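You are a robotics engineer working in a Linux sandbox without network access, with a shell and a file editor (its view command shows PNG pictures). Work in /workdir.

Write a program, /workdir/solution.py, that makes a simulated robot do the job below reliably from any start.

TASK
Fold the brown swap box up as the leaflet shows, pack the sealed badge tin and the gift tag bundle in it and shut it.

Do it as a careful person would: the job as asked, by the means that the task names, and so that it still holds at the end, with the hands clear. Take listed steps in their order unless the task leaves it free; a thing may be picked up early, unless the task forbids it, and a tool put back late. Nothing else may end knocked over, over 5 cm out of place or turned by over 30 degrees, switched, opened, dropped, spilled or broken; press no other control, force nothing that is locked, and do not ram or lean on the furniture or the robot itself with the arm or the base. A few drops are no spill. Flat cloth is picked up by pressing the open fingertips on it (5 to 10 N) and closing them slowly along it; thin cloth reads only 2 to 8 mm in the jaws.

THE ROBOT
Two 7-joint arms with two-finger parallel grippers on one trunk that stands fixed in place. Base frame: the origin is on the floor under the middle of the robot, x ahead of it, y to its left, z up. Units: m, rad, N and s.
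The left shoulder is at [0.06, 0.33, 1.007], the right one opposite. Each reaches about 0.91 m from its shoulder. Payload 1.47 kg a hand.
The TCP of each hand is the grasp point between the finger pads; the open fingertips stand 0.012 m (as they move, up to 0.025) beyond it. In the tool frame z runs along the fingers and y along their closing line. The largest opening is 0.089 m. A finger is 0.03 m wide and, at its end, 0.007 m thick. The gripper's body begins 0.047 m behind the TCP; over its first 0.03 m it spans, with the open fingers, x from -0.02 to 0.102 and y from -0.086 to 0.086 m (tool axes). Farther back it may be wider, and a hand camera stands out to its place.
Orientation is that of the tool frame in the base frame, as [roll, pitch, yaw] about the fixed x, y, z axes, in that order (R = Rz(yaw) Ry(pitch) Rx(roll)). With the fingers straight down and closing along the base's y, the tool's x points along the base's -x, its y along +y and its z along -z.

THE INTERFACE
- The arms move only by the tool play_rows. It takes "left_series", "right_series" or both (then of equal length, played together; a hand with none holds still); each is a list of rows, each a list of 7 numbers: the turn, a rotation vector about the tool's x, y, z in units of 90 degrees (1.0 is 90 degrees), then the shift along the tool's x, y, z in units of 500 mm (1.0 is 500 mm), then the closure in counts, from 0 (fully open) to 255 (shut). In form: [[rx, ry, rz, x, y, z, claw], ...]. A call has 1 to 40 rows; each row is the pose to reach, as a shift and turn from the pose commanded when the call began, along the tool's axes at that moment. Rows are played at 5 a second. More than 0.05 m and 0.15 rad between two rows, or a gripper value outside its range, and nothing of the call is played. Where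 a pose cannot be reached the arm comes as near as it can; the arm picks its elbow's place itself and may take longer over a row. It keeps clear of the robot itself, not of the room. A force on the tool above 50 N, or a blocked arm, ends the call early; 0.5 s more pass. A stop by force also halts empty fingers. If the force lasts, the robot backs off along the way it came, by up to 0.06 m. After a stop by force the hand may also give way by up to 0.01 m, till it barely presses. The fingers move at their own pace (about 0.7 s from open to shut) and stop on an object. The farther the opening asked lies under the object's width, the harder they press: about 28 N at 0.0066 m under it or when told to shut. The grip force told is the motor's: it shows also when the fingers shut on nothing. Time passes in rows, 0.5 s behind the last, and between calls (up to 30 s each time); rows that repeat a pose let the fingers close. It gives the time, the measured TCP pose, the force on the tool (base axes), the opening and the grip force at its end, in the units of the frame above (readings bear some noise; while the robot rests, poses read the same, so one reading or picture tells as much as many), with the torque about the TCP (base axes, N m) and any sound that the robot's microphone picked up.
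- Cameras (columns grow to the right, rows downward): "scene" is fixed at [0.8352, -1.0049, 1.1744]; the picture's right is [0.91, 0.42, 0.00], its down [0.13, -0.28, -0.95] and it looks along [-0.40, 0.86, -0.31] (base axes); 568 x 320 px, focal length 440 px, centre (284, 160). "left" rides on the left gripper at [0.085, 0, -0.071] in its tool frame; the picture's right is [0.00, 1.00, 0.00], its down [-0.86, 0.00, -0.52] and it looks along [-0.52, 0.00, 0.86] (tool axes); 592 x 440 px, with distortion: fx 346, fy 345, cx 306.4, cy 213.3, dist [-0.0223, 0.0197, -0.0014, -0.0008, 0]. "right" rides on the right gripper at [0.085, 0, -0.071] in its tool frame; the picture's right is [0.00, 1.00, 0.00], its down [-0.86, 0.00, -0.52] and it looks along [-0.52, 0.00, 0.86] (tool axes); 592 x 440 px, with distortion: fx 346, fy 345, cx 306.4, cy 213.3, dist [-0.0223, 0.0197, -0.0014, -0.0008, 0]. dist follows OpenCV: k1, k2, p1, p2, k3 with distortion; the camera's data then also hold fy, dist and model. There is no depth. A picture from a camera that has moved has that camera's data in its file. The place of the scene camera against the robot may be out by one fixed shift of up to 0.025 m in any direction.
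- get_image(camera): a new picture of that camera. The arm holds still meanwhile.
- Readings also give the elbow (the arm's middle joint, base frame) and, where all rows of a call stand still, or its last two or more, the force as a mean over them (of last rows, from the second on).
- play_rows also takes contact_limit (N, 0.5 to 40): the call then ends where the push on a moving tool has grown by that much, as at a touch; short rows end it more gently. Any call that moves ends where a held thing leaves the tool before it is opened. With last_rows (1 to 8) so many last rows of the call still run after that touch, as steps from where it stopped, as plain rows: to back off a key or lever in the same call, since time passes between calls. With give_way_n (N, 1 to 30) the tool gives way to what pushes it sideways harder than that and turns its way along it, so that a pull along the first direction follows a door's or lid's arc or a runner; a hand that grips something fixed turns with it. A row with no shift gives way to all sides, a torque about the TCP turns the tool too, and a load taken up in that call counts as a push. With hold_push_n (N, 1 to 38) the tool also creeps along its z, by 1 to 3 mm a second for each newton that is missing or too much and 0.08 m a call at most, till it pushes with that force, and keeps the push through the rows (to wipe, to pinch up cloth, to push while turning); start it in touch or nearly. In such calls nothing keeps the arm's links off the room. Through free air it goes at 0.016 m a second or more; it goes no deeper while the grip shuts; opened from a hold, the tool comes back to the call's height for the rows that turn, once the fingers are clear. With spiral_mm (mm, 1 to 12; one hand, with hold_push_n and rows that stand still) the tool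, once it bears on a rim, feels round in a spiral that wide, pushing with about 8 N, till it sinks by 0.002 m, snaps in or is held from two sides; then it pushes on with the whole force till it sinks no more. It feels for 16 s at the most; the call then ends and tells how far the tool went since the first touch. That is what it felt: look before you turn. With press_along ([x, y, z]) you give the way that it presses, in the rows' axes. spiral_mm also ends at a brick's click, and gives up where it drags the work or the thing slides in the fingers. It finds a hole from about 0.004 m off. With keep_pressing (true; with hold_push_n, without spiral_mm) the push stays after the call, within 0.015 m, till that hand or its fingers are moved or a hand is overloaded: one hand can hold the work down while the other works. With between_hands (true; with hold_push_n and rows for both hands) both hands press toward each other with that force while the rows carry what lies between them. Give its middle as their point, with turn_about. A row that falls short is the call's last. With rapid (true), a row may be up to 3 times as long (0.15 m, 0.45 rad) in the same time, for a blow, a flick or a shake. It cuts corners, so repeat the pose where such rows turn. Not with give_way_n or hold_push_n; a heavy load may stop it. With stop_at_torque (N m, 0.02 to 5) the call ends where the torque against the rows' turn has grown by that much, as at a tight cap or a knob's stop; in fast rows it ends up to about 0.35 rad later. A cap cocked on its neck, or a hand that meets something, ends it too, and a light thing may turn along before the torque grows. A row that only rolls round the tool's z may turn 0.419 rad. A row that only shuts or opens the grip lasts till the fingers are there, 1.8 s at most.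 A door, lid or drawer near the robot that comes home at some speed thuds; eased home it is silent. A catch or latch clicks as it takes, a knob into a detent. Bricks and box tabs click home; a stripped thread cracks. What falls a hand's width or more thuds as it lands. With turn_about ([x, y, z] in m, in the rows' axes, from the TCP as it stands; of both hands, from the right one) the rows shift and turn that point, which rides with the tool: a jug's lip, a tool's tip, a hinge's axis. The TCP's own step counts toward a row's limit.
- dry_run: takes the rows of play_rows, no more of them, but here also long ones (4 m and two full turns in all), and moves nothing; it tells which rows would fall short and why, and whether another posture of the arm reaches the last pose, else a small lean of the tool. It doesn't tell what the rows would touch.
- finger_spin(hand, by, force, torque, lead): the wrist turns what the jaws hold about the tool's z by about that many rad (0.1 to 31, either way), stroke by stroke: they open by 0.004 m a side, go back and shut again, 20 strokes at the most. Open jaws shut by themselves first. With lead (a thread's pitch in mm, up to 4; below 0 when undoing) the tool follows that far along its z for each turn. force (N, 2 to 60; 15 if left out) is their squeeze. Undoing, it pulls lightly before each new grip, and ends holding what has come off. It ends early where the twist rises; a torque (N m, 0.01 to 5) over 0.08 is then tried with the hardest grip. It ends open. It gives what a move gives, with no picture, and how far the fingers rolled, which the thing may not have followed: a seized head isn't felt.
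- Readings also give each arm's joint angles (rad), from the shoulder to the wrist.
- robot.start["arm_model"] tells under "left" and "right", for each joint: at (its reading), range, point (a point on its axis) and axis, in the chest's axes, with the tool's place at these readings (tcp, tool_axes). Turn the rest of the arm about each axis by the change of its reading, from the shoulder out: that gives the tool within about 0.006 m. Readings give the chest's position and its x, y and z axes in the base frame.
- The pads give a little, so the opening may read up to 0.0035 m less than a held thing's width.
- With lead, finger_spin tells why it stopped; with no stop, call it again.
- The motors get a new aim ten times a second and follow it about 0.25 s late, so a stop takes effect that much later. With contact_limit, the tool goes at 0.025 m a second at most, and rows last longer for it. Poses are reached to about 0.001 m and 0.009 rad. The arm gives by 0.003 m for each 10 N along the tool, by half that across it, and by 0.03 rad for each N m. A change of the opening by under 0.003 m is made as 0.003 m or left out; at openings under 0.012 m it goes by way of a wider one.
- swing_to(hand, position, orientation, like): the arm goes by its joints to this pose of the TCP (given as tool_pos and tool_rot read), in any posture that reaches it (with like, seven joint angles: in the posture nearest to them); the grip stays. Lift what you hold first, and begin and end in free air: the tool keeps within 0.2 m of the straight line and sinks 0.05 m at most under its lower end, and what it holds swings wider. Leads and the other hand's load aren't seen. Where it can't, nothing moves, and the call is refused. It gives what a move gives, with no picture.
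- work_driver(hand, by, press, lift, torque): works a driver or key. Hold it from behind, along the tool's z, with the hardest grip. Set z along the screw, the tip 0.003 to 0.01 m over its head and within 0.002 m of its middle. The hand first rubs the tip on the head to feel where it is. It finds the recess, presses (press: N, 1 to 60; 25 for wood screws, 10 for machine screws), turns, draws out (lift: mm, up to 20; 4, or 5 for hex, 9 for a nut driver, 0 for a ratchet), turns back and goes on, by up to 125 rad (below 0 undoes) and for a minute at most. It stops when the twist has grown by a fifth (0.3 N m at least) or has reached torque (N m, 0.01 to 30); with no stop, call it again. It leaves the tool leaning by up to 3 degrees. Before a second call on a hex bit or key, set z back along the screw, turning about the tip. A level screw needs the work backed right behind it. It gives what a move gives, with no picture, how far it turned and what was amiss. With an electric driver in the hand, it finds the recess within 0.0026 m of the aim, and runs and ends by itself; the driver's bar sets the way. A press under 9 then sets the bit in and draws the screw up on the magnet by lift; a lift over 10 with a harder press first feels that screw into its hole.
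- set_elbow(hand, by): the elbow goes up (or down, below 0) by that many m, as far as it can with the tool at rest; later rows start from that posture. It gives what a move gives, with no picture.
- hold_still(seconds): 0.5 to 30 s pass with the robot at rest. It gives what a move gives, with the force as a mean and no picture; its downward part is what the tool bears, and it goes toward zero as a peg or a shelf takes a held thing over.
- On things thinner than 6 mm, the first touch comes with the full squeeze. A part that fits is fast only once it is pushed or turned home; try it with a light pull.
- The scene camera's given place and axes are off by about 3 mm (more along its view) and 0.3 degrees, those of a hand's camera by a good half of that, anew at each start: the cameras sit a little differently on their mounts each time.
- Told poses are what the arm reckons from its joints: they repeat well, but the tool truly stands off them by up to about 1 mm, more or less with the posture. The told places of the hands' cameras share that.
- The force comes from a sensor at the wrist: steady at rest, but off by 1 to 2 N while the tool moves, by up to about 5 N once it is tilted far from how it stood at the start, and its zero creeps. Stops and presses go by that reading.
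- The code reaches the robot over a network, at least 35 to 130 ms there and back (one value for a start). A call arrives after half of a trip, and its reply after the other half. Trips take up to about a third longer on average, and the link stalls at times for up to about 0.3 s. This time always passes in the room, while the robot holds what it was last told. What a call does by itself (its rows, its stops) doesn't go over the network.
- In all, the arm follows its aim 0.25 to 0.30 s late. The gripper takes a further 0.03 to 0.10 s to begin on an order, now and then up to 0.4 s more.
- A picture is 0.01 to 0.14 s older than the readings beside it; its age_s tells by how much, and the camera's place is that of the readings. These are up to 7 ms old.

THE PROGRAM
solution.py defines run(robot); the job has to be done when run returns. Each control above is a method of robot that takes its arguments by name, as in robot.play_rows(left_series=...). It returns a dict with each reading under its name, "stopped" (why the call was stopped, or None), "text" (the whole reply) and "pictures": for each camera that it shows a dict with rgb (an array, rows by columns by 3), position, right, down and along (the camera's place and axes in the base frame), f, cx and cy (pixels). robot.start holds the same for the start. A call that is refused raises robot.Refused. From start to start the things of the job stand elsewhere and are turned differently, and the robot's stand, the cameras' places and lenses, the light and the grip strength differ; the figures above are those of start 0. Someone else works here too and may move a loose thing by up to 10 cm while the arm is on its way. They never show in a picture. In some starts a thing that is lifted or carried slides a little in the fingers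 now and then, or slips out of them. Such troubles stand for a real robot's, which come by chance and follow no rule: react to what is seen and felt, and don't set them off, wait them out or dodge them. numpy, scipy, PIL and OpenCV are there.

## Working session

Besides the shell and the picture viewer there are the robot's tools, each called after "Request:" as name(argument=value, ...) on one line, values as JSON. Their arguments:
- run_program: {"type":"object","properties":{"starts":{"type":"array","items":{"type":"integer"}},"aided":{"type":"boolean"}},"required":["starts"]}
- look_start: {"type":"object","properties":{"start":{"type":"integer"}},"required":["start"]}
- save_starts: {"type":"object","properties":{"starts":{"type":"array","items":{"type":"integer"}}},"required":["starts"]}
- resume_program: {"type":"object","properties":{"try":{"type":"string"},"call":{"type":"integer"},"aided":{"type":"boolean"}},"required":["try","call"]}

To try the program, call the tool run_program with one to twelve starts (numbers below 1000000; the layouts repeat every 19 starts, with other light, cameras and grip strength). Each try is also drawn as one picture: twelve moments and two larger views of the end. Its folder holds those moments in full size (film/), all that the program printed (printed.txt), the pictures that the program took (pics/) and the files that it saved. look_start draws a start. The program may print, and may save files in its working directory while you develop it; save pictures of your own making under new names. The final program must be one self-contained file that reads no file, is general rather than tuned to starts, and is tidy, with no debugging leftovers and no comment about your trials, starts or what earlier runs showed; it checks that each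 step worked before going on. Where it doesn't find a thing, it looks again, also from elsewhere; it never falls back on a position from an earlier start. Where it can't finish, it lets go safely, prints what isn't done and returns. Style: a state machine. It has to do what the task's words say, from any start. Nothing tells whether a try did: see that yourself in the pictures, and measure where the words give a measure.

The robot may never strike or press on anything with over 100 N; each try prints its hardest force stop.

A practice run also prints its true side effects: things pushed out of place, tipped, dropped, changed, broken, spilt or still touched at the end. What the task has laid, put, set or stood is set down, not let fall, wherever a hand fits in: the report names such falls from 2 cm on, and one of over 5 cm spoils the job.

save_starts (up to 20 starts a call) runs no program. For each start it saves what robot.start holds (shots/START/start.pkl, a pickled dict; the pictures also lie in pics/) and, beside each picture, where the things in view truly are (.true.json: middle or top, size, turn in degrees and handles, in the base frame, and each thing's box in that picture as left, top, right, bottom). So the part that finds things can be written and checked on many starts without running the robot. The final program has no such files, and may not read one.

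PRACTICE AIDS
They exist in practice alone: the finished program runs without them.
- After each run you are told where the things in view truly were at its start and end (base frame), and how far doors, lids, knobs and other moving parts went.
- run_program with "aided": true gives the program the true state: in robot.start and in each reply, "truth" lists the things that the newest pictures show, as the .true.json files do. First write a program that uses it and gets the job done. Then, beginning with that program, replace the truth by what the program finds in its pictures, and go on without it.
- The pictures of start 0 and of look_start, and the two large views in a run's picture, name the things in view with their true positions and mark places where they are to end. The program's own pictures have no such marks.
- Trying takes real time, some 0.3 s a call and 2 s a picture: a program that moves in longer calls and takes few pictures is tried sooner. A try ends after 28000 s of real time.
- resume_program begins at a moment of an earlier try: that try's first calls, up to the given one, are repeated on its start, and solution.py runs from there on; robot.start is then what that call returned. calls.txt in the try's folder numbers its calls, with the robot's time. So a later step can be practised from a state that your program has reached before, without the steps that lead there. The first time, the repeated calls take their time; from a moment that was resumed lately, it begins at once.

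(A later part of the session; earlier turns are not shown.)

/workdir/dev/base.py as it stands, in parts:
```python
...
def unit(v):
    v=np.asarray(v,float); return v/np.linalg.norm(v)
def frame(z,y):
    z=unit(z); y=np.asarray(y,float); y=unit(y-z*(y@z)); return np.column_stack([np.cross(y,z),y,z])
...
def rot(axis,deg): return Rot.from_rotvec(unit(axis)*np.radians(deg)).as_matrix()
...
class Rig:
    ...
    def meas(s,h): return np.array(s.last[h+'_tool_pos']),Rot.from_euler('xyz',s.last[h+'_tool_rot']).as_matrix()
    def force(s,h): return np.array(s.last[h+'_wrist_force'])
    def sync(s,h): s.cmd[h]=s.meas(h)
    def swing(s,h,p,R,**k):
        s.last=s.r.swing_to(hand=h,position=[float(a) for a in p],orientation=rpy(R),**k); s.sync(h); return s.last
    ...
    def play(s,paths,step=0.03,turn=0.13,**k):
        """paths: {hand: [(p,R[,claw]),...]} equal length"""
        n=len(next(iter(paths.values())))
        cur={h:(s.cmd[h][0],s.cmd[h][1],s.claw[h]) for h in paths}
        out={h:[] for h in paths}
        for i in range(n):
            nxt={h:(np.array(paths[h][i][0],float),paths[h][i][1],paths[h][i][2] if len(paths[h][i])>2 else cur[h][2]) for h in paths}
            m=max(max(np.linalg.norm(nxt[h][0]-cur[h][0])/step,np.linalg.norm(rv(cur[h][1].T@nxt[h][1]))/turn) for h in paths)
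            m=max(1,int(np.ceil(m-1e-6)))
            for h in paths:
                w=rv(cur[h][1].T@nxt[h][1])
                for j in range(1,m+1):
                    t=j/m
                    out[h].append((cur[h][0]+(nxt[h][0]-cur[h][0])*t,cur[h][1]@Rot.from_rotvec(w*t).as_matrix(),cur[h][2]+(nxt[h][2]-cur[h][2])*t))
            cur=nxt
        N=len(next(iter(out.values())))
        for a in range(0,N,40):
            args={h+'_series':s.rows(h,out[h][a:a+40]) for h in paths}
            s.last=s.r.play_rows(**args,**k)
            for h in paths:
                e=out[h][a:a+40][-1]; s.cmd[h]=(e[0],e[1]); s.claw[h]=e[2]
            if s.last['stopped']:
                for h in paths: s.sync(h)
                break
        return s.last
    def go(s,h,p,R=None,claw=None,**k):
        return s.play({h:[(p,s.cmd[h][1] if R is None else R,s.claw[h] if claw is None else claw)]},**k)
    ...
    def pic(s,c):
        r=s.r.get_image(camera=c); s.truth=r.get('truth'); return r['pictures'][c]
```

```bash
cd /workdir; grep -v '^\[{' runs/003_start2/printed.txt | cut -c1-420 | grep -v -E 'right_|chest|torque|width|gripper' | head -50
```

```text
2.1166226863861084 5.9
clock: 5.9
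left_tool_pos: [0.5733, 0.0794, 1.0132]
left_tool_rot: [3.106, -0.381, 2.789]
left_wrist_force: [0.3, 0.3, -0.4]
left_joint angles: [0.463, 0.984, -0.042, 0.382, 0.035, 2.157, -3.056]
left_elbow: [0.3051, 0.2098, 1.1251]
left hand out of reach, approached as far as the arm can: row 8 (row 8: joint 7 at its end (1 is at the shoulder); short by 0.011 m and 0.017 rad)
left joints allow a turn about the tool's z of: [0.0, -6.283]
[0.64609014 0.01903086 0.9912338 ] [-3.1415926535897927, -0.5447757996780116, 2.6179938779914944]
1.5653576850891113 7.8
clock: 7.8
left_tool_pos: [0.5681, 0.0028, 0.9258]
left_tool_rot: [3.106, -0.375, 2.789]
left_wrist_force: [0.0, -0.2, -0.4]
left_joint angles: [0.552, 1.082, 0.01, 0.466, 0.033, 1.967, -2.936]
left_elbow: [0.3007, 0.1812, 1.098]
left hand out of reach, approached as far as the arm can: row 5 (row 5: the arm is stretched; short by 0.018 m and 0.0 rad)
left joints allow a turn about the tool's z of: [0.175, -6.109]
[ 0.59341065 -0.11221269  0.8312338 ] [-3.1415926535897927, -0.5447757996780116, 2.6179938779914944]
1.4443449974060059 9.5
clock: 9.5
left_tool_pos: [0.6075, 0.1059, 0.9302]
left_tool_rot: [3.11, -0.373, 2.787]
left_wrist_force: [0.4, 0.2, -0.2]
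left_joint angles: [0.354, 0.901, 0.098, 0.784, -0.084, 1.836, -3.079]
left_elbow: [0.3041, 0.2341, 1.1481]
left joints allow a turn about the tool's z of: [0.0, -6.283]
[ 0.64841065 -0.0169499   0.8312338 ] [-3.1415926535897927, -0.5447757996780116, 2.6179938779914944]
1.8568038940429688 11.9
clock: 11.9
left_tool_pos: [0.656, 0.238, 0.9334]
left_tool_rot: [3.108, -0.372, 2.786]
left_wrist_force: [0.0, 0.0, 0.0]
left_joint angles: [-0.077, 1.307, 1.71, 0.501, -1.566, 2.241, -3.061]
left_elbow: [0.344, 0.3001, 1.0901]
left hand out of reach, approached as far as the arm can: row 6 (row 6: joint 7 at its end (1 is at the shoulder); short by 0.029 m and 0.0 rad)
left joints allow a turn about the tool's z of: [0.0, -6.283]
[0.73341065 0.13027442 0.8312338 ] [-3.1415926535897927, -0.5447757996780116, 2.6179938779914944]
0 0.0887 [0.477, 0.3238, 0.7966] [0.2, 0.4, 0.0] None 21.2
   stay [0.477, 0.3238, 0.7968] [0.2, 0.4, -0.2]
   -2mm [0.4771, 0.3241, 0.7948] [0.4, -0.2, 0.0]
   up [0.4667, 0.3262, 0.8564] [0.2, -0.1, -0.2]
50 0.0719 [0.4766, 0.3237, 0.7968] [0.0, 0.1, -0.1] None 30.7
   stay [0.4766, 0.3239, 0.7968] [0.0, 0.0, -0.2]
   -2mm [0.4776, 0.324, 0.7946] [-0.1, 0.2, 0.1]
   up [0.4664, 0.3258, 0.8559] [0.4, 0.0, -0.1]
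100 0.0539 [0.4767, 0.3241, 0.7968] [0.1, 0.2, -0.3] None 40.2
   stay [0.4767, 0.3241, 0.797] [0.2, 0.2, -0.2]
   -2mm [0.4769, 0.324, 0.795] [0.3, 0.1, -0.1]
```

View /workdir/runs/003_start2/film.png

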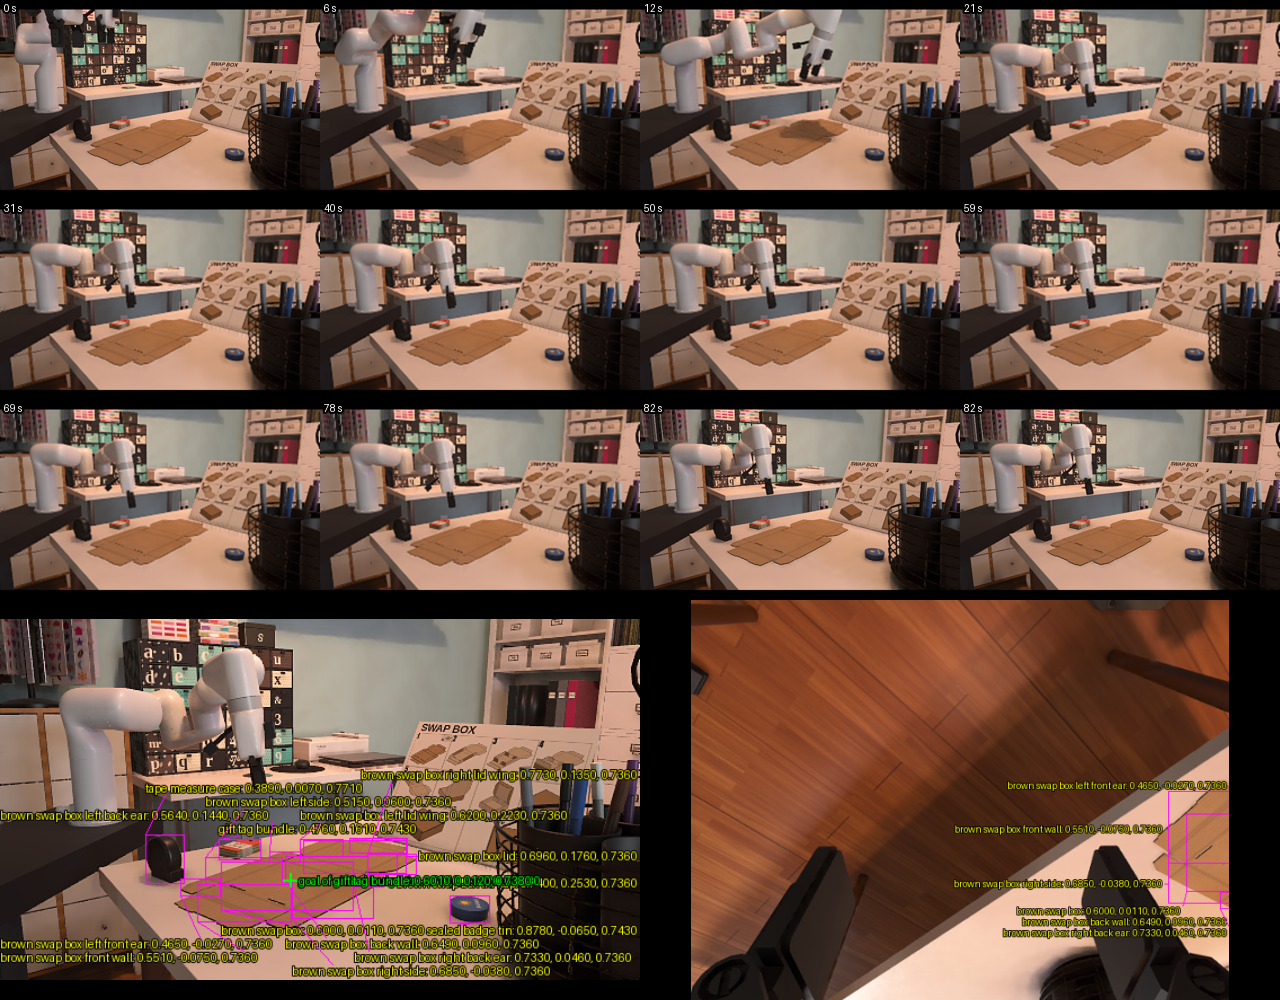

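```bash
cd /workdir/dev && cat > vis.py <<'E'
import numpy as np, cv2, json
from PIL import Image
def load(path):
    c=json.load(open(path[:-4]+'.json')); c={k:(np.array(v) if isinstance(v,list) else v) for k,v in c.items()}
    c['rgb']=np.array(Image.open(path).convert('RGB')); return c
def project(c,P):
    d=np.asarray(P,float)-c['position']; z=d@c['along']; x=d@c['right']/z; y=d@c['down']/z
    if 'dist' in c:
        k1,k2,p1,p2,k3=c['dist']; r2=x*x+y*y; s=1+r2*(k1+r2*(k2+r2*k3))
        x,y=x*s+2*p1*x*y+p2*(r2+2*x*x),y*s+p1*(r2+2*y*y)+2*p2*x*y
    uv=np.stack([c['cx']+c['f']*x,c['cy']+c.get('fy',c['f'])*y],-1)
    uv[z<=0.01]=-1e4
    return uv
def ortho(c,o,yaw,x0,x1,y0,y1,res,z):
    xs=np.arange(x0,x1,res); ys=np.arange(y1,y0,-res); X,Y=np.meshgrid(xs,ys)
    a=np.radians(yaw); P=np.stack([o[0]+X*np.cos(a)-Y*np.sin(a),o[1]+X*np.sin(a)+Y*np.cos(a),np.full_like(X,z)],-1)
    uv=project(c,P).astype(np.float32)
    return cv2.remap(c['rgb'],uv[...,0],uv[...,1],cv2.INTER_CUBIC)
E
ls ../runs/003_start2/pics; python3 - <<'E'
import json,glob,numpy as np
# box-frame geometry from all truth files
acc={}
for i in range(19):
    T={}
    for c in ['scene','left','right']:
        for t in json.load(open(f'/workdir/shots/{i}/pics/000_{c}.true.json'))['things']: T[t['name']]=t
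    b=T['brown swap box']; c=np.array(b['centre']); a=np.radians(b['yaw'])
    P={n[15:]:t for n,t in T.items() if 'pivot' in t and n.startswith('brown')}
    # refine yaw using centre-line parts
    num=den=0
    for n in ['lid','lid flap','back wall','front wall','inner wall','wall top']:
        if n in P:
            d=np.array(P[n]['centre'])-c; x=d[0]*np.cos(a)+d[1]*np.sin(a); y=-d[0]*np.sin(a)+d[1]*np.cos(a); num+=-x*y; den+=y*y
    a+=num/den
    R=np.array([[np.cos(a),-np.sin(a),0],[np.sin(a),np.cos(a),0],[0,0,1]])
    if i==2: print('yaw2',np.degrees(a))
    for n,t in P.items():
        for k in ['centre','pivot','handles']:
            if k in t: 
                v=R.T@(np.array(t[k]).reshape(-1)[:3]-[c[0],c[1],0.735]); acc.setdefault((n,k),[]).append(v)
for k in sorted(acc): print(k,len(acc[k]),np.round(np.mean(acc[k],0)*1000,1),np.round(np.std(acc[k],0)*1000,1))
E
```

```text
000_left.json
000_left.png
000_right.json
000_right.png
000_scene.json
000_scene.png
004_left.json
004_left.png
006_left.json
006_left.png
008_left.json
008_left.png
011_left.json
011_left.png
062_left.json
062_left.png
063_scene.json
063_scene.png
yaw2 -30.059292871155428
('back wall', 'centre') 18 [ 0.  98.2  1.4] [0.4 0.4 0.5]
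('back wall', 'pivot') 18 [-0.1 76.6  1.4] [0.3 0.3 0.5]
('front wall', 'centre') 16 [  0.  -98.3   1.3] [0.5 0.4 0.5]
('front wall', 'pivot') 16 [  0.  -76.5   1.3] [0.5 0.5 0.5]
('inner wall', 'centre') 15 [   0.  -147.8    1.5] [0.3 0.4 0.5]
('inner wall', 'handles') 15 [   0.2 -160.7    1.5] [0.4 0.5 0.5]
('inner wall', 'pivot') 15 [   0.  -126.5    1.5] [0.5 0.4 0.5]
('left back ear', 'centre') 16 [-97.9  97.6   1.5] [0.4 0.5 0.5]
('left back ear', 'handles') 16 [-89.2 115.7   1.5] [0.4 0.4 0.5]
('left back ear', 'pivot') 16 [-98.7  73.2   1.4] [0.4 0.4 0.5]
('left front ear', 'centre') 15 [ -97.9 -100.3    1.3] [0.4 0.4 0.5]
('left front ear', 'handles') 15 [ -89.2 -121.3    1.3] [0.4 0.4 0.5]
('left front ear', 'pivot') 15 [-98.8 -73.3   1.3] [0.4 0.5 0.5]
('left lid wing', 'centre') 16 [-88.4 194.1   1.3] [0.5 0.3 0.5]
('left lid wing', 'handles') 16 [-99.1 203.6   1.3] [0.4 0.5 0.5]
('left lid wing', 'pivot') 16 [-72.  191.2   1.4] [0.5 0.5 0.5]
('left side', 'centre') 14 [-98.3  -0.1   1.3] [0.4 0.4 0.5]
('left side', 'pivot') 14 [-76.6  -0.    1.3] [0.5 0.4 0.5]
('lid', 'centre') 15 [ -0.  191.1   1.5] [0.4 0.5 0.5]
('lid', 'pivot') 15 [1.000e-01 1.195e+02 1.100e+00] [0.4 0.4 0.2]
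('lid flap', 'centre') 11 [  0.  279.8   1.4] [0.3 0.4 0.5]
('lid flap', 'handles') 11 [1.000e-01 2.897e+02 1.400e+00] [0.4 0.5 0.5]
('lid flap', 'pivot') 11 [  0.3 262.6   1.5] [0.4 0.6 0.5]
('right back ear', 'centre') 11 [97.9 97.4  1.5] [0.4 0.3 0.5]
('right back ear', 'handles') 11 [ 94.  115.5   1.6] [0.4 0.5 0.5]
('right back ear', 'pivot') 11 [98.8 73.   1.5] [0.5 0.3 0.5]
('right front ear', 'centre') 16 [  97.9 -100.4    1.4] [0.5 0.4 0.5]
('right front ear', 'handles') 16 [  93.7 -121.3    1.4] [0.6 0.3 0.5]
('right front ear', 'pivot') 16 [ 98.7 -73.2   1.4] [0.4 0.5 0.5]
('right lid wing', 'centre') 9 [ 88.2 193.9   1.8] [0.3 0.4 0.4]
('right lid wing', 'handles') 9 [ 99.1 203.3   1.8] [0.4 0.4 0.4]
('right lid wing', 'pivot') 9 [ 71.9 191.1   1.8] [0.3 0.2 0.4]
('right side', 'centre') 12 [98.  -0.2  1.4] [0.4 0.4 0.5]
('right side', 'pivot') 12 [76.4 -0.1  1.5] [0.5 0.4 0.5]
('wall top', 'centre') 17 [  -0.  -123.2    1.4] [0.4 0.3 0.5]
('wall top', 'pivot') 17 [ 1.000e-01 -1.196e+02  1.400e+00] [0.3 0.4 0.5]
```

```bash
cd /workdir/dev && python3 - <<'E'
from vis import *
ims=[]
for n,(y0,y1) in [('006',(-0.19,0.0)),('008',(-0.02,0.16)),('011',(0.12,0.31))]:
    c=load(f'../runs/003_start2/pics/{n}_left.png')
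    res=0.00025
    im=ortho(c,[0.6,0.011],-30.06,-0.14,0.14,y0,y1,res,0.738).copy()
    im=np.clip(im.astype(float)*1.3,0,255).astype(np.uint8)
    for x in np.arange(-0.14,0.14,0.02):
        u=int(round((x+0.14)/res)); cv2.line(im,(u,0),(u,10),(0,0,255)); cv2.putText(im,f'{x*1000:.0f}',(u-12,24),0,0.4,(0,0,255))
    for y in np.arange(-0.2,0.32,0.02):
        v=int(round((y1-y)/res)); cv2.line(im,(0,v),(10,v),(0,0,255)); cv2.putText(im,f'{y*1000:.0f}',(12,v+4),0,0.4,(0,0,255))
        for x in np.arange(-0.14,0.14,0.02): cv2.circle(im,(int(round((x+0.14)/res)),v),1,(0,0,255),-1)
    ims.append(im)
Image.fromarray(np.vstack(ims[::-1])).save('../pics/o.png')
Image.fromarray(ims[0]).save('../pics/o0.png');Image.fromarray(np.vstack([ims[2],ims[1]])).save('../pics/o1.png')
E
```

```text
(no output)
```

View /workdir/pics/o0.png

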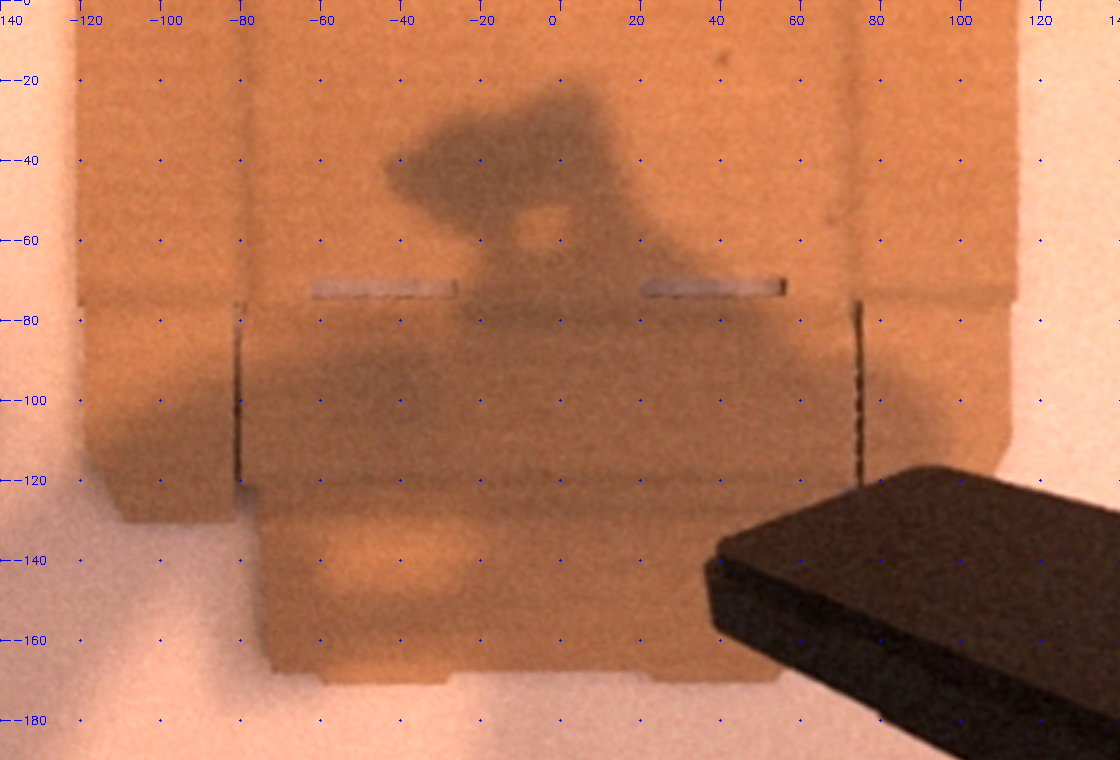

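View /workdir/pics/o1.png

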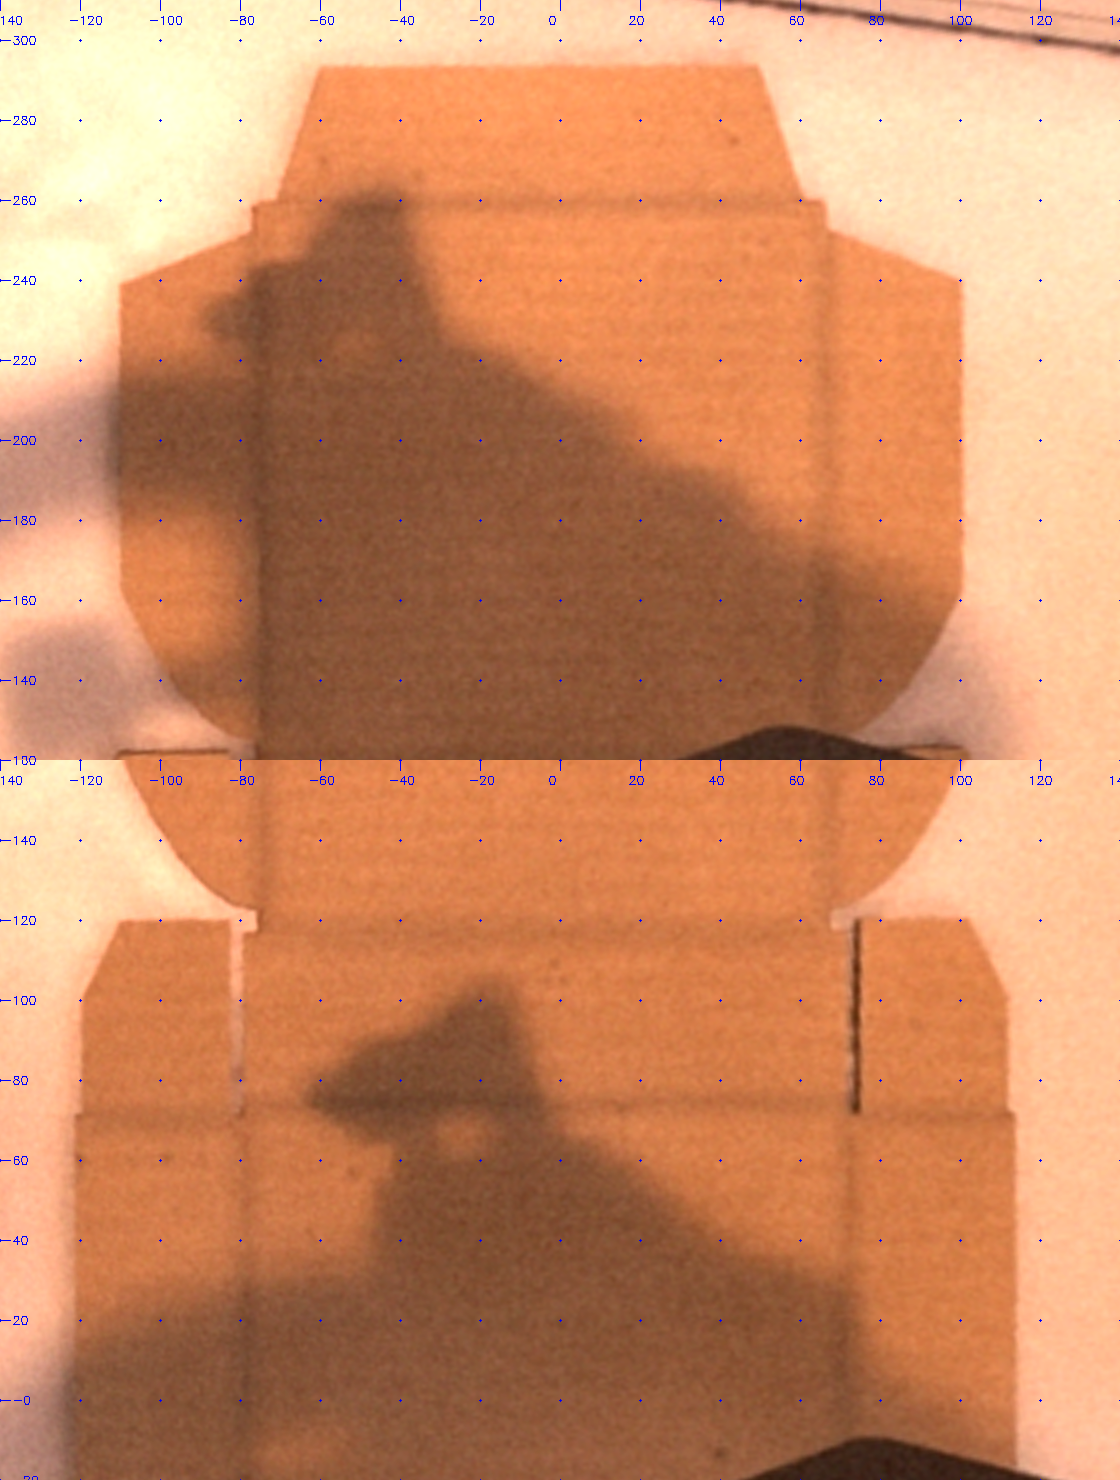

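```bash
cd /workdir/dev
python3 - <<'E'
from vis import *
ims=[]
for i in range(19):
    res=0.003
    c=load(f'../shots/{i}/pics/000_scene.png')
    im=ortho(c,[0,0],-90,-0.55,0.8,0.1,1.1,res,0.735).copy()
    for k in ['left','right']:
        c=load(f'../shots/{i}/pics/000_{k}.png')
        m=ortho(c,[0,0],-90,-0.55,0.8,0.1,1.1,res,0.735)
        e=(im.sum(2)==0); im[e]=m[e]
    for s in (0.33,-0.33): cv2.circle(im,(int((-s+0.55)/res),int((1.1-0.06)/res)),int(0.72/res),(0,255,0))
    for x in np.arange(0.2,1.1,0.1):
        for y in np.arange(-0.7,0.55,0.1): cv2.circle(im,(int((-y+0.55)/res),int((1.1-x)/res)),2 if abs(y)<0.01 or abs(x-0.5)<0.01 else 1,(0,0,255),-1)
    cv2.putText(im,str(i),(5,20),0,0.7,(255,255,0),2)
    ims.append(im)
ims.append(ims[0]*0)
Image.fromarray(np.vstack([np.hstack(ims[k:k+4]) for k in range(0,20,4)])).save('../pics/o.png')
E
```

```text
(no output)
```

View /workdir/pics/o.png

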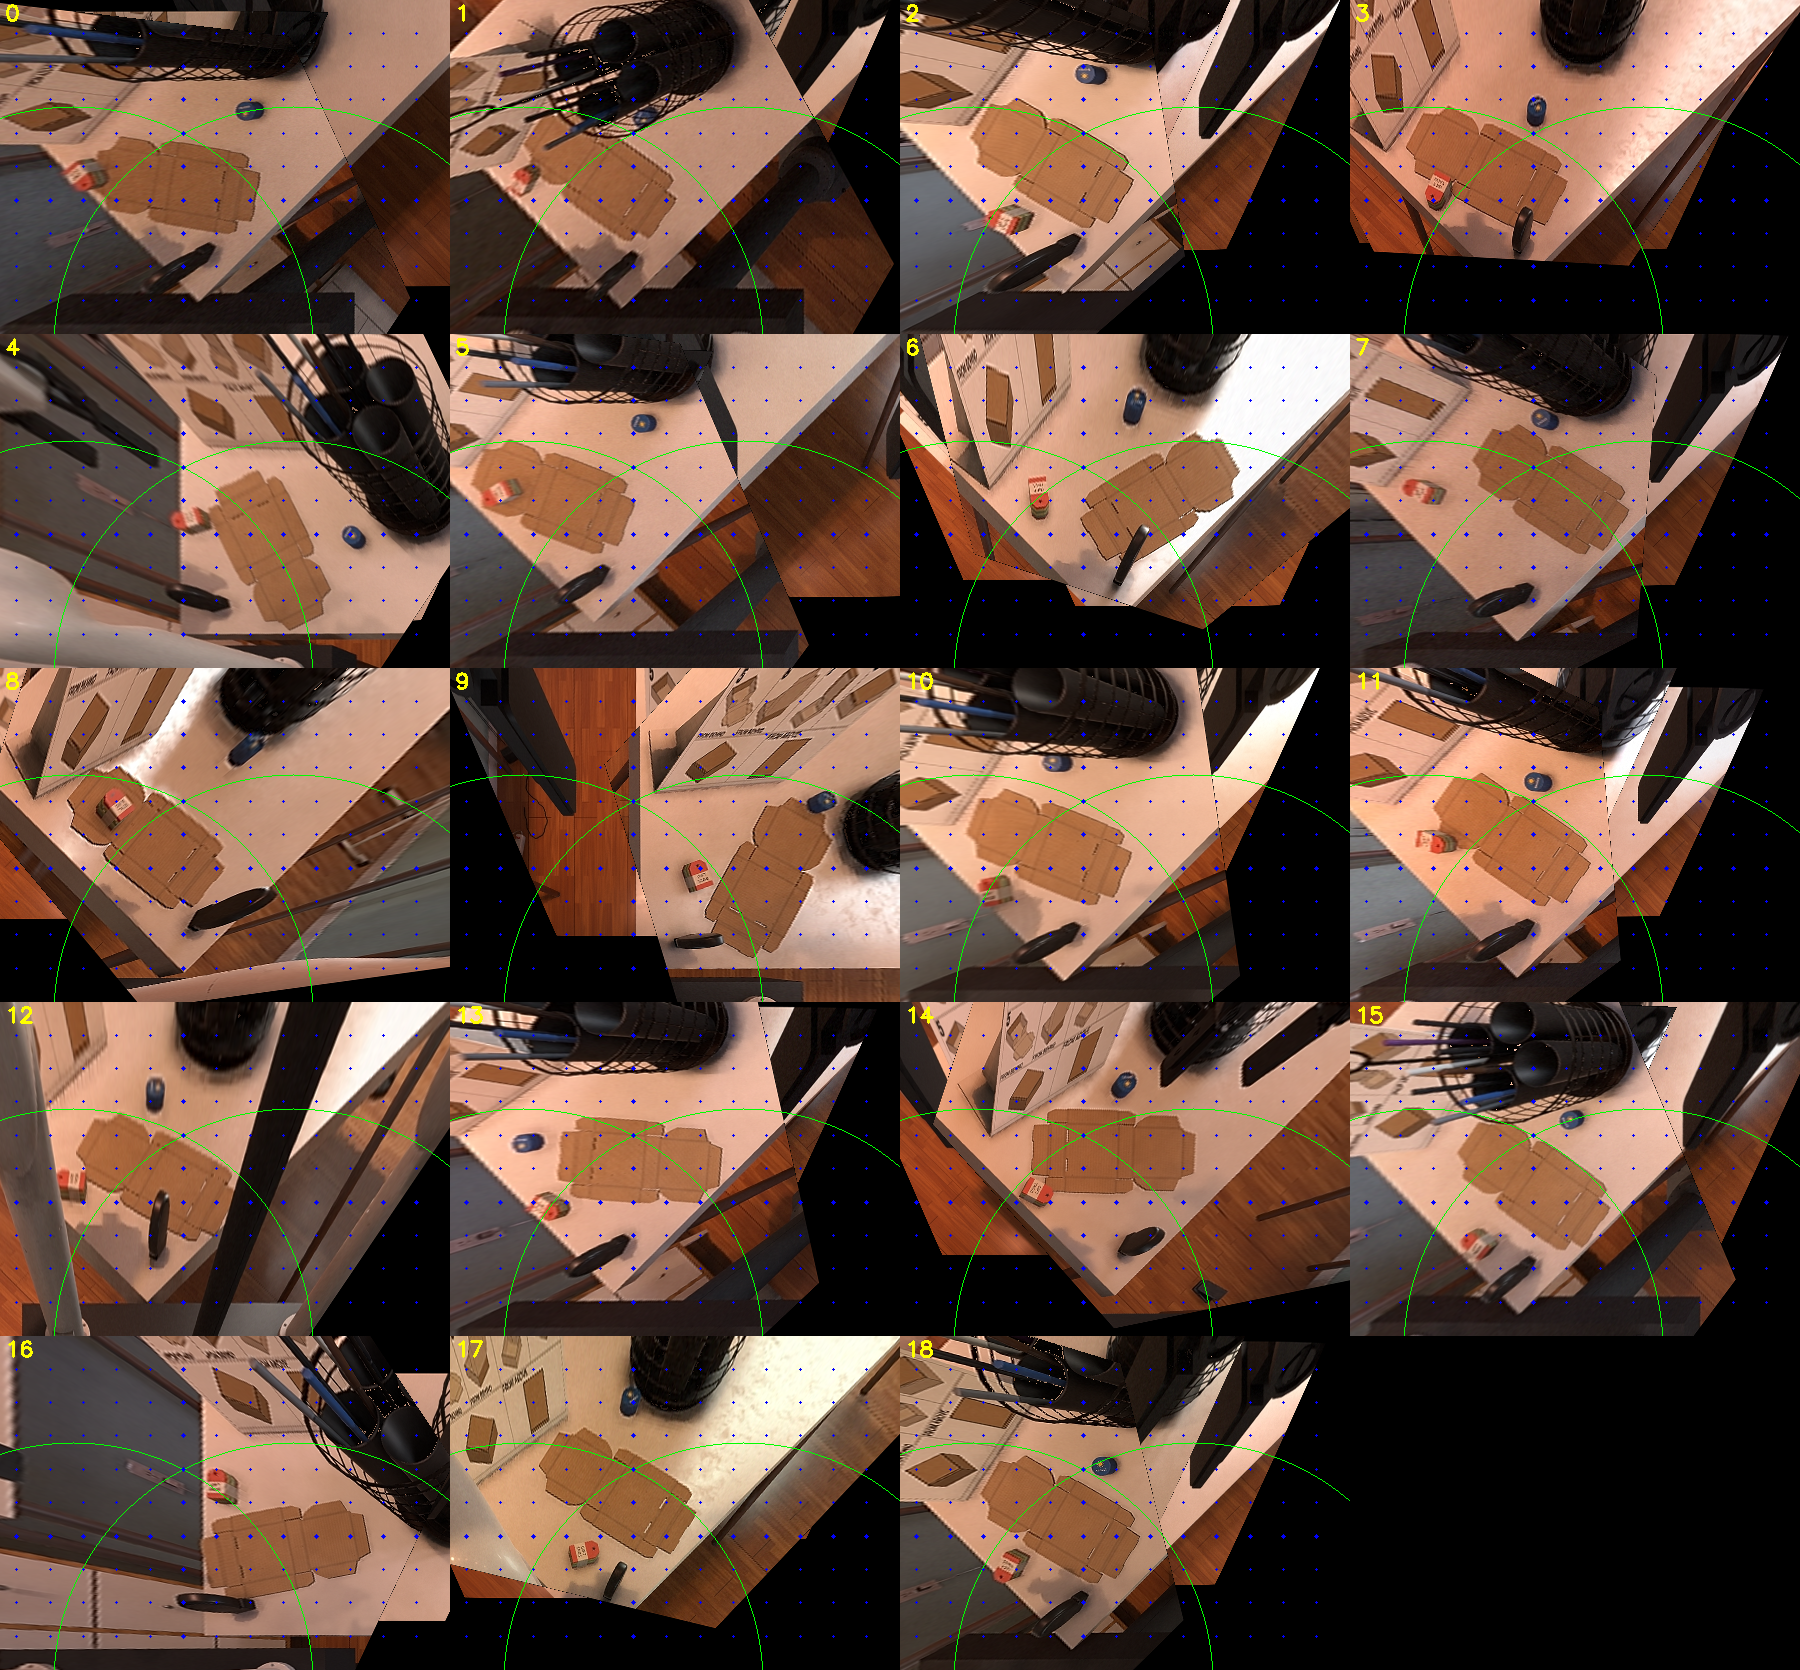

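```bash
cd /workdir/dev
python3 - <<'E'
s=open('base.py').read()
s=s.replace("""            if s.last['stopped']:
                for h in paths: s.sync(h)
                break""","""            short='out of reach' in s.last['text']
            if s.last['stopped'] or short:
                print('  !!',s.last['stopped'],[l for l in s.last['text'].split('\\n') if 'out of reach' in l])
                for h in paths: s.sync(h)
                break""")
s+='''
TZ=0.735
def tip_len(w):
    """how far the fingertips stand beyond the TCP at opening w"""
    y=0.035465-(0.0887-w)/2
    return 0.012+np.sqrt(0.055**2-y*y)-0.042039
SHORT={'left side':'LS','right side':'RS','left front ear':'LFE','right front ear':'RFE','left back ear':'LBE','right back ear':'RBE','front wall':'FW','wall top':'WT','inner wall':'IW','back wall':'BW','lid':'LID','left lid wing':'LW','right lid wing':'RW','lid flap':'FL'}
def angles(truth):
    T={t['name']:t for t in truth}
    o=' '.join(f"{SHORT[n]}={T['brown swap box '+n]['now']:.0f}" for n in SHORT if 'brown swap box '+n in T and abs(T['brown swap box '+n]['now'])>0.5)
    b=T.get('brown swap box')
    return o+(f" | box {b['centre']} {b['yaw']} tilt {b['tilt']}" if b else '')
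def true_pose(truth):
    T={t['name']:t for t in truth}
    b=T['brown swap box']; c=np.array(b['centre']); a=np.radians(b['yaw'])
    loc={'left side':(-76.5,0),'right side':(76.5,0),'front wall':(0,-76.5),'back wall':(0,76.5)}
    A=[(0,0)];B=[c[:2]]
    for n,l in loc.items():
        if 'brown swap box '+n in T: A.append(l);B.append(T['brown swap box '+n]['pivot'][:2])
    A=np.array(A)/1000;B=np.array(B); ma=A.mean(0);mb=B.mean(0)
    if len(A)>=4:
        a0=A-ma;b0=B-mb; a2=np.arctan2((a0[:,0]*b0[:,1]-a0[:,1]*b0[:,0]).sum(),(a0*b0).sum()); a+=0.5*((a2-a+np.pi)%(2*np.pi)-np.pi)
    R=rot(Z,np.degrees(a)); o=mb-R[:2,:2]@ma
    return np.array([o[0],o[1],TZ]),R
'''
open('base.py','w').write(s)
E
cat > e3.py <<'E'
def run(robot):
    g=Rig(robot)
    o,B=true_pose(robot.start['truth'])
    W=lambda x,y,z: o+B@np.array([x,y,z])/1000
    ex,ey=B[:,0],B[:,1]
    def st(tag,h='left'):
        p,R=g.meas(h); tip=B.T@(p+R[:,2]*tip_len(g.last[h+'_width'])-o)*1000
        print(tag,np.round(tip,1),'F',np.round(B.T@g.force(h),1),'w',g.last[h+'_width'],angles(g.last['truth']))
    g.pic('scene')
    # right hand holds the base
    zr=unit(-Z+ey*0.5); Rr=frame(zr,ex); 
    if Rr[:,0]@ey>0: Rr=frame(zr,-ex)
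    pr=W(10,-45,3)-zr*tip_len(0)
    g.go('left',g.cmd['left'][0]+[0,0.1,0])
    g.swing('right',pr+Z*0.1,Rr); g.go('right',pr+Z*0.015,Rr,claw=255)
    g.go('right',pr-Z*0.005,step=0.002,contact_limit=3); st('hold','right')
    g.go('right',g.cmd['right'][0]-Z*0.001); st('hold','right')
    zl=unit(-Z-ey*0.0); Rl=frame(zl,ex)
    if Rl[:,0]@ey<0: Rl=frame(zl,-ex)
    L=tip_len(0)
    g.swing('left',W(-135,40,120),Rl); g.go('left',W(-135,40,15)+Z*L,Rl,claw=255)
    g.go('left',W(-135,40,-5)+Z*L,step=0.002,contact_limit=2); st('table')
    g.go('left',g.cmd['left'][0]); st('table')
    for k in range(4):
        g.go('left',g.cmd['left'][0]+Z*0.0003); st('up')
    p=g.cmd['left'][0].copy()
    for k in range(20):
        p=p+ex*0.0005*(1 if k>3 else 3); g.go('left',p); st('in')
        if abs(g.force('left')@ex)>2.5: break
    g.pic('left'); g.pic('scene')
    for th in range(5,50,5):
        t=np.radians(th); q=p+ex*0.0435*(1-np.cos(t))+Z*0.0435*np.sin(t)
        g.go('left',q); st(f'arc{th}')
    g.pic('scene'); st('pic');g.pic('left');g.pic('right')
E
cat base.py e3.py > ../solution.py
```

```text
(no output)
```

Request:
run_program(starts=[10], aided=true)

```text
start 10: the program ran to its end; ended at 51 s after 48 calls; force stops 0; side effects: swap box is still touched; picture: runs/004_start10/film.png
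truly, at the start (base frame, m): brown swap box middle [0.553, 0.015, 0.736], turned -22.0 degrees; sealed badge tin middle [0.817, 0.031, 0.743], turned -119.0 degrees; brown swap box inside top [0.554, 0.016, 0.738], turned -22.0 degrees; gift tag bundle middle [0.451, 0.208, 0.743], turned -78.0 degrees; brown swap box left lid wing middle [0.544, 0.228, 0.736], turned to 0.0 degrees (shut 90.0, open 0.0); brown swap box left back ear middle [0.499, 0.142, 0.736], turned to 0.0 degrees (shut 90.0, open 0.0); brown swap box inner wall middle [0.498, -0.122, 0.736], turned to 0.0 degrees (shut 90.0, open 0.0); brown swap box wall top middle [0.507, -0.099, 0.736], turned to 0.0 degrees (shut 90.0, open 0.0); brown swap box front wall middle [0.517, -0.076, 0.736], turned to -0.0 degrees (shut 90.0, open 0.0); brown swap box lid middle [0.625, 0.192, 0.736], turned to 0.0 degrees (shut 90.0, open 0.0); brown swap box lid flap middle [0.658, 0.274, 0.736], turned to 0.0 degrees (shut 90.0, open 0.0); brown swap box left front ear middle [0.425, -0.042, 0.736], turned to -0.0 degrees (shut 90.0, open 0.0); brown swap box back wall middle [0.59, 0.106, 0.736], turned to -0.0 degrees (shut 90.0, open 0.0); brown swap box right front ear middle [0.607, -0.115, 0.736], turned to -0.0 degrees (shut 90.0, open 0.0); brown swap box left side middle [0.462, 0.051, 0.736], turned to 0.0 degrees (shut 90.0, open 0.0); tape measure case middle [0.319, 0.007, 0.771], turned -30.0 degrees
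truly, at the end (base frame, m): brown swap box middle [0.556, 0.014, 0.737], turned -22.0 degrees; sealed badge tin middle [0.817, 0.031, 0.743], turned -119.0 degrees; brown swap box inside top [0.556, 0.016, 0.738], turned -22.0 degrees; gift tag bundle middle [0.451, 0.208, 0.743], turned -78.0 degrees; brown swap box front wall middle [0.519, -0.077, 0.737], turned to 0.0 degrees (shut 90.0, open 0.0); brown swap box left side middle [0.465, 0.051, 0.736], turned to -0.0 degrees (shut 90.0, open 0.0); brown swap box wall top middle [0.51, -0.1, 0.737], turned to -0.0 degrees (shut 90.0, open 0.0); brown swap box left back ear middle [0.501, 0.141, 0.737], turned to 0.0 degrees (shut 90.0, open 0.0); brown swap box inner wall middle [0.5, -0.123, 0.737], turned to -0.0 degrees (shut 90.0, open 0.0); brown swap box right front ear middle [0.609, -0.115, 0.737], turned to 0.0 degrees (shut 90.0, open 0.0); brown swap box right side middle [0.647, -0.022, 0.737], turned to 0.0 degrees (shut 90.0, open 0.0); brown swap box left front ear middle [0.427, -0.042, 0.737], turned to 0.0 degrees (shut 90.0, open 0.0); brown swap box back wall middle [0.592, 0.105, 0.736], turned to -0.0 degrees (shut 90.0, open 0.0); brown swap box left lid wing middle [0.546, 0.227, 0.737], turned to 0.0 degrees (shut 90.0, open 0.0); tape measure case middle [0.319, 0.007, 0.771], turned -30.0 degrees; brown swap box right back ear middle [0.683, 0.068, 0.737], turned to 0.0 degrees (shut 90.0, open 0.0)
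truly, parts that move: brown swap box left lid wing turns from 90 (shut) to 0 (open) degrees: 0 at the start, 0 to 0 on the way, 0 at the end; brown swap box left back ear turns from 90 (shut) to 0 (open) degrees: 0 at the start, 0 to 0 on the way, 0 at the end; brown swap box inner wall turns from 90 (shut) to 0 (open) degrees: 0 at the start, 0 to 0 on the way, -0 at the end; brown swap box wall top turns from 90 (shut) to 0 (open) degrees: 0 at the start, 0 to 0 on the way, -0 at the end; brown swap box front wall turns from 90 (shut) to 0 (open) degrees: -0 at the start, -0 to -0 on the way, 0 at the end; brown swap box lid turns from 90 (shut) to 0 (open) degrees: 0 at the start, 0 to 0 on the way, 0 at the end; brown swap box lid flap turns from 90 (shut) to 0 (open) degrees: 0 at the start, 0 to 0 on the way, 0 at the end; brown swap box left front ear turns from 90 (shut) to 0 (open) degrees: -0 at the start, -0 to -0 on the way, 0 at the end
  0. ] w 0.0  | box [0.554, 0.015, 0.737] -22.0 tilt 0
in [-128.5   40.     0.9] F [-0.3 -0.1  0. ] w 0.0  | box [0.554, 0.015, 0.737] -22.0 tilt 0
in [-128.6   40.     0.9] F [-0.3 -0.1  0. ] w 0.0  | box [0.554, 0.015, 0.737] -22.0 tilt 0
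in [-127.1   39.7    1.1] F [-0.2  0.   0. ] w 0.0  | box [0.554, 0.015, 0.737] -22.0 tilt 0
in [-127.2   39.8    1. ] F [-0.2 -0.1  0. ] w 0.0  | box [0.554, 0.015, 0.737] -22.0 tilt 0
in [-126.1   40.1    1.1] F [-0.3  0.1 -0.1] w 0.0  | box [0.554, 0.015, 0.737] -22.0 tilt 0
in [-126.2   40.     1. ] F [-0.1 -0.   0. ] w 0.0  | box [0.554, 0.015, 0.737] -22.0 tilt 0
in [-126.2   40.     1. ] F [-0.1  0.2  0. ] w 0.0  | box [0.554, 0.015, 0.737] -22.0 tilt 0
in [-124.9   39.8    1.3] F [-0.6  0.2  1.2] w 0.0  | box [0.554, 0.015, 0.737] -22.0 tilt 0
in [-124.9   39.8    1.2] F [-0.4 -0.1  1.1] w 0.0  | box [0.554, 0.015, 0.737] -22.0 tilt 0
in [-124.    40.1    1.8] F [-0.9 -0.5  1.8] w 0.0  | box [0.554, 0.015, 0.737] -22.0 tilt 0
in [-123.9   40.2    1.8] F [-1.  -0.5  1.8] w 0.0  | box [0.554, 0.015, 0.736] -22.0 tilt 0
in [-122.9   40.     2.1] F [-1.2 -0.3  2.8] w 0.0  | box [0.555, 0.014, 0.737] -22.0 tilt 0
in [-122.8   40.     2.1] F [-0.4  0.1  2.3] w 0.0  | box [0.555, 0.014, 0.737] -22.0 tilt 0
in [-122.8   40.     2. ] F [-2.1 -0.7  3.3] w 0.0  | box [0.555, 0.014, 0.737] -22.0 tilt 0
in [-122.3   39.9    1.9] F [-2.4  0.3  4.3] w 0.0  | box [0.556, 0.014, 0.737] -22.0 tilt 0
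in [-122.3   39.8    1.9] F [-2.3  0.3  4. ] w 0.0  | box [0.556, 0.014, 0.737] -22.0 tilt 0
arc5 [-121.3   39.4    4.7] F [-0.3 -0.1  0. ] w 0.0  | box [0.556, 0.014, 0.737] -22.0 tilt 0
arc10 [-120.1   40.1    9. ] F [-0.4 -0.1 -0.1] w 0.0  | box [0.556, 0.014, 0.737] -22.0 tilt 0
arc15 [-120.    39.8   12.4] F [-0.1 -0.2  0.1] w 0.0  | box [0.556, 0.014, 0.737] -22.0 tilt 0
arc20 [-118.5   39.6   16.6] F [-0.3 -0.1 -0.1] w 0.0  | box [0.556, 0.014, 0.737] -22.0 tilt 0
arc25 [-116.7   40.    19.6] F [-0.1  0.1 -0.1] w 0.0  | box [0.556, 0.014, 0.737] -22.0 tilt 0
arc30 [-115.5   39.6   22.7] F [-0.7 -0.2 -0.2] w 0.0  | box [0.556, 0.014, 0.737] -22.0 tilt 0
arc35 [-112.9   40.1   25.6] F [-0.2 -0.1  0. ] w 0.0  | box [0.556, 0.014, 0.737] -22.0 tilt 0
arc40 [-110.7   40.2   28.9] F [-0.2 -0.2  0.1] w 0.0  | box [0.556, 0.014, 0.737] -22.0 tilt 0
arc45 [-108.2   40.2   32.2] F [-0.1 -0.   0.2] w 0.0  | box [0.556, 0.014, 0.737] -22.0 tilt 0
pic [-108.2   40.2   32.2] F [-0.1 -0.   0.2] w 0.0  | box [0.556, 0.014, 0.737] -22.0 tilt 0
```

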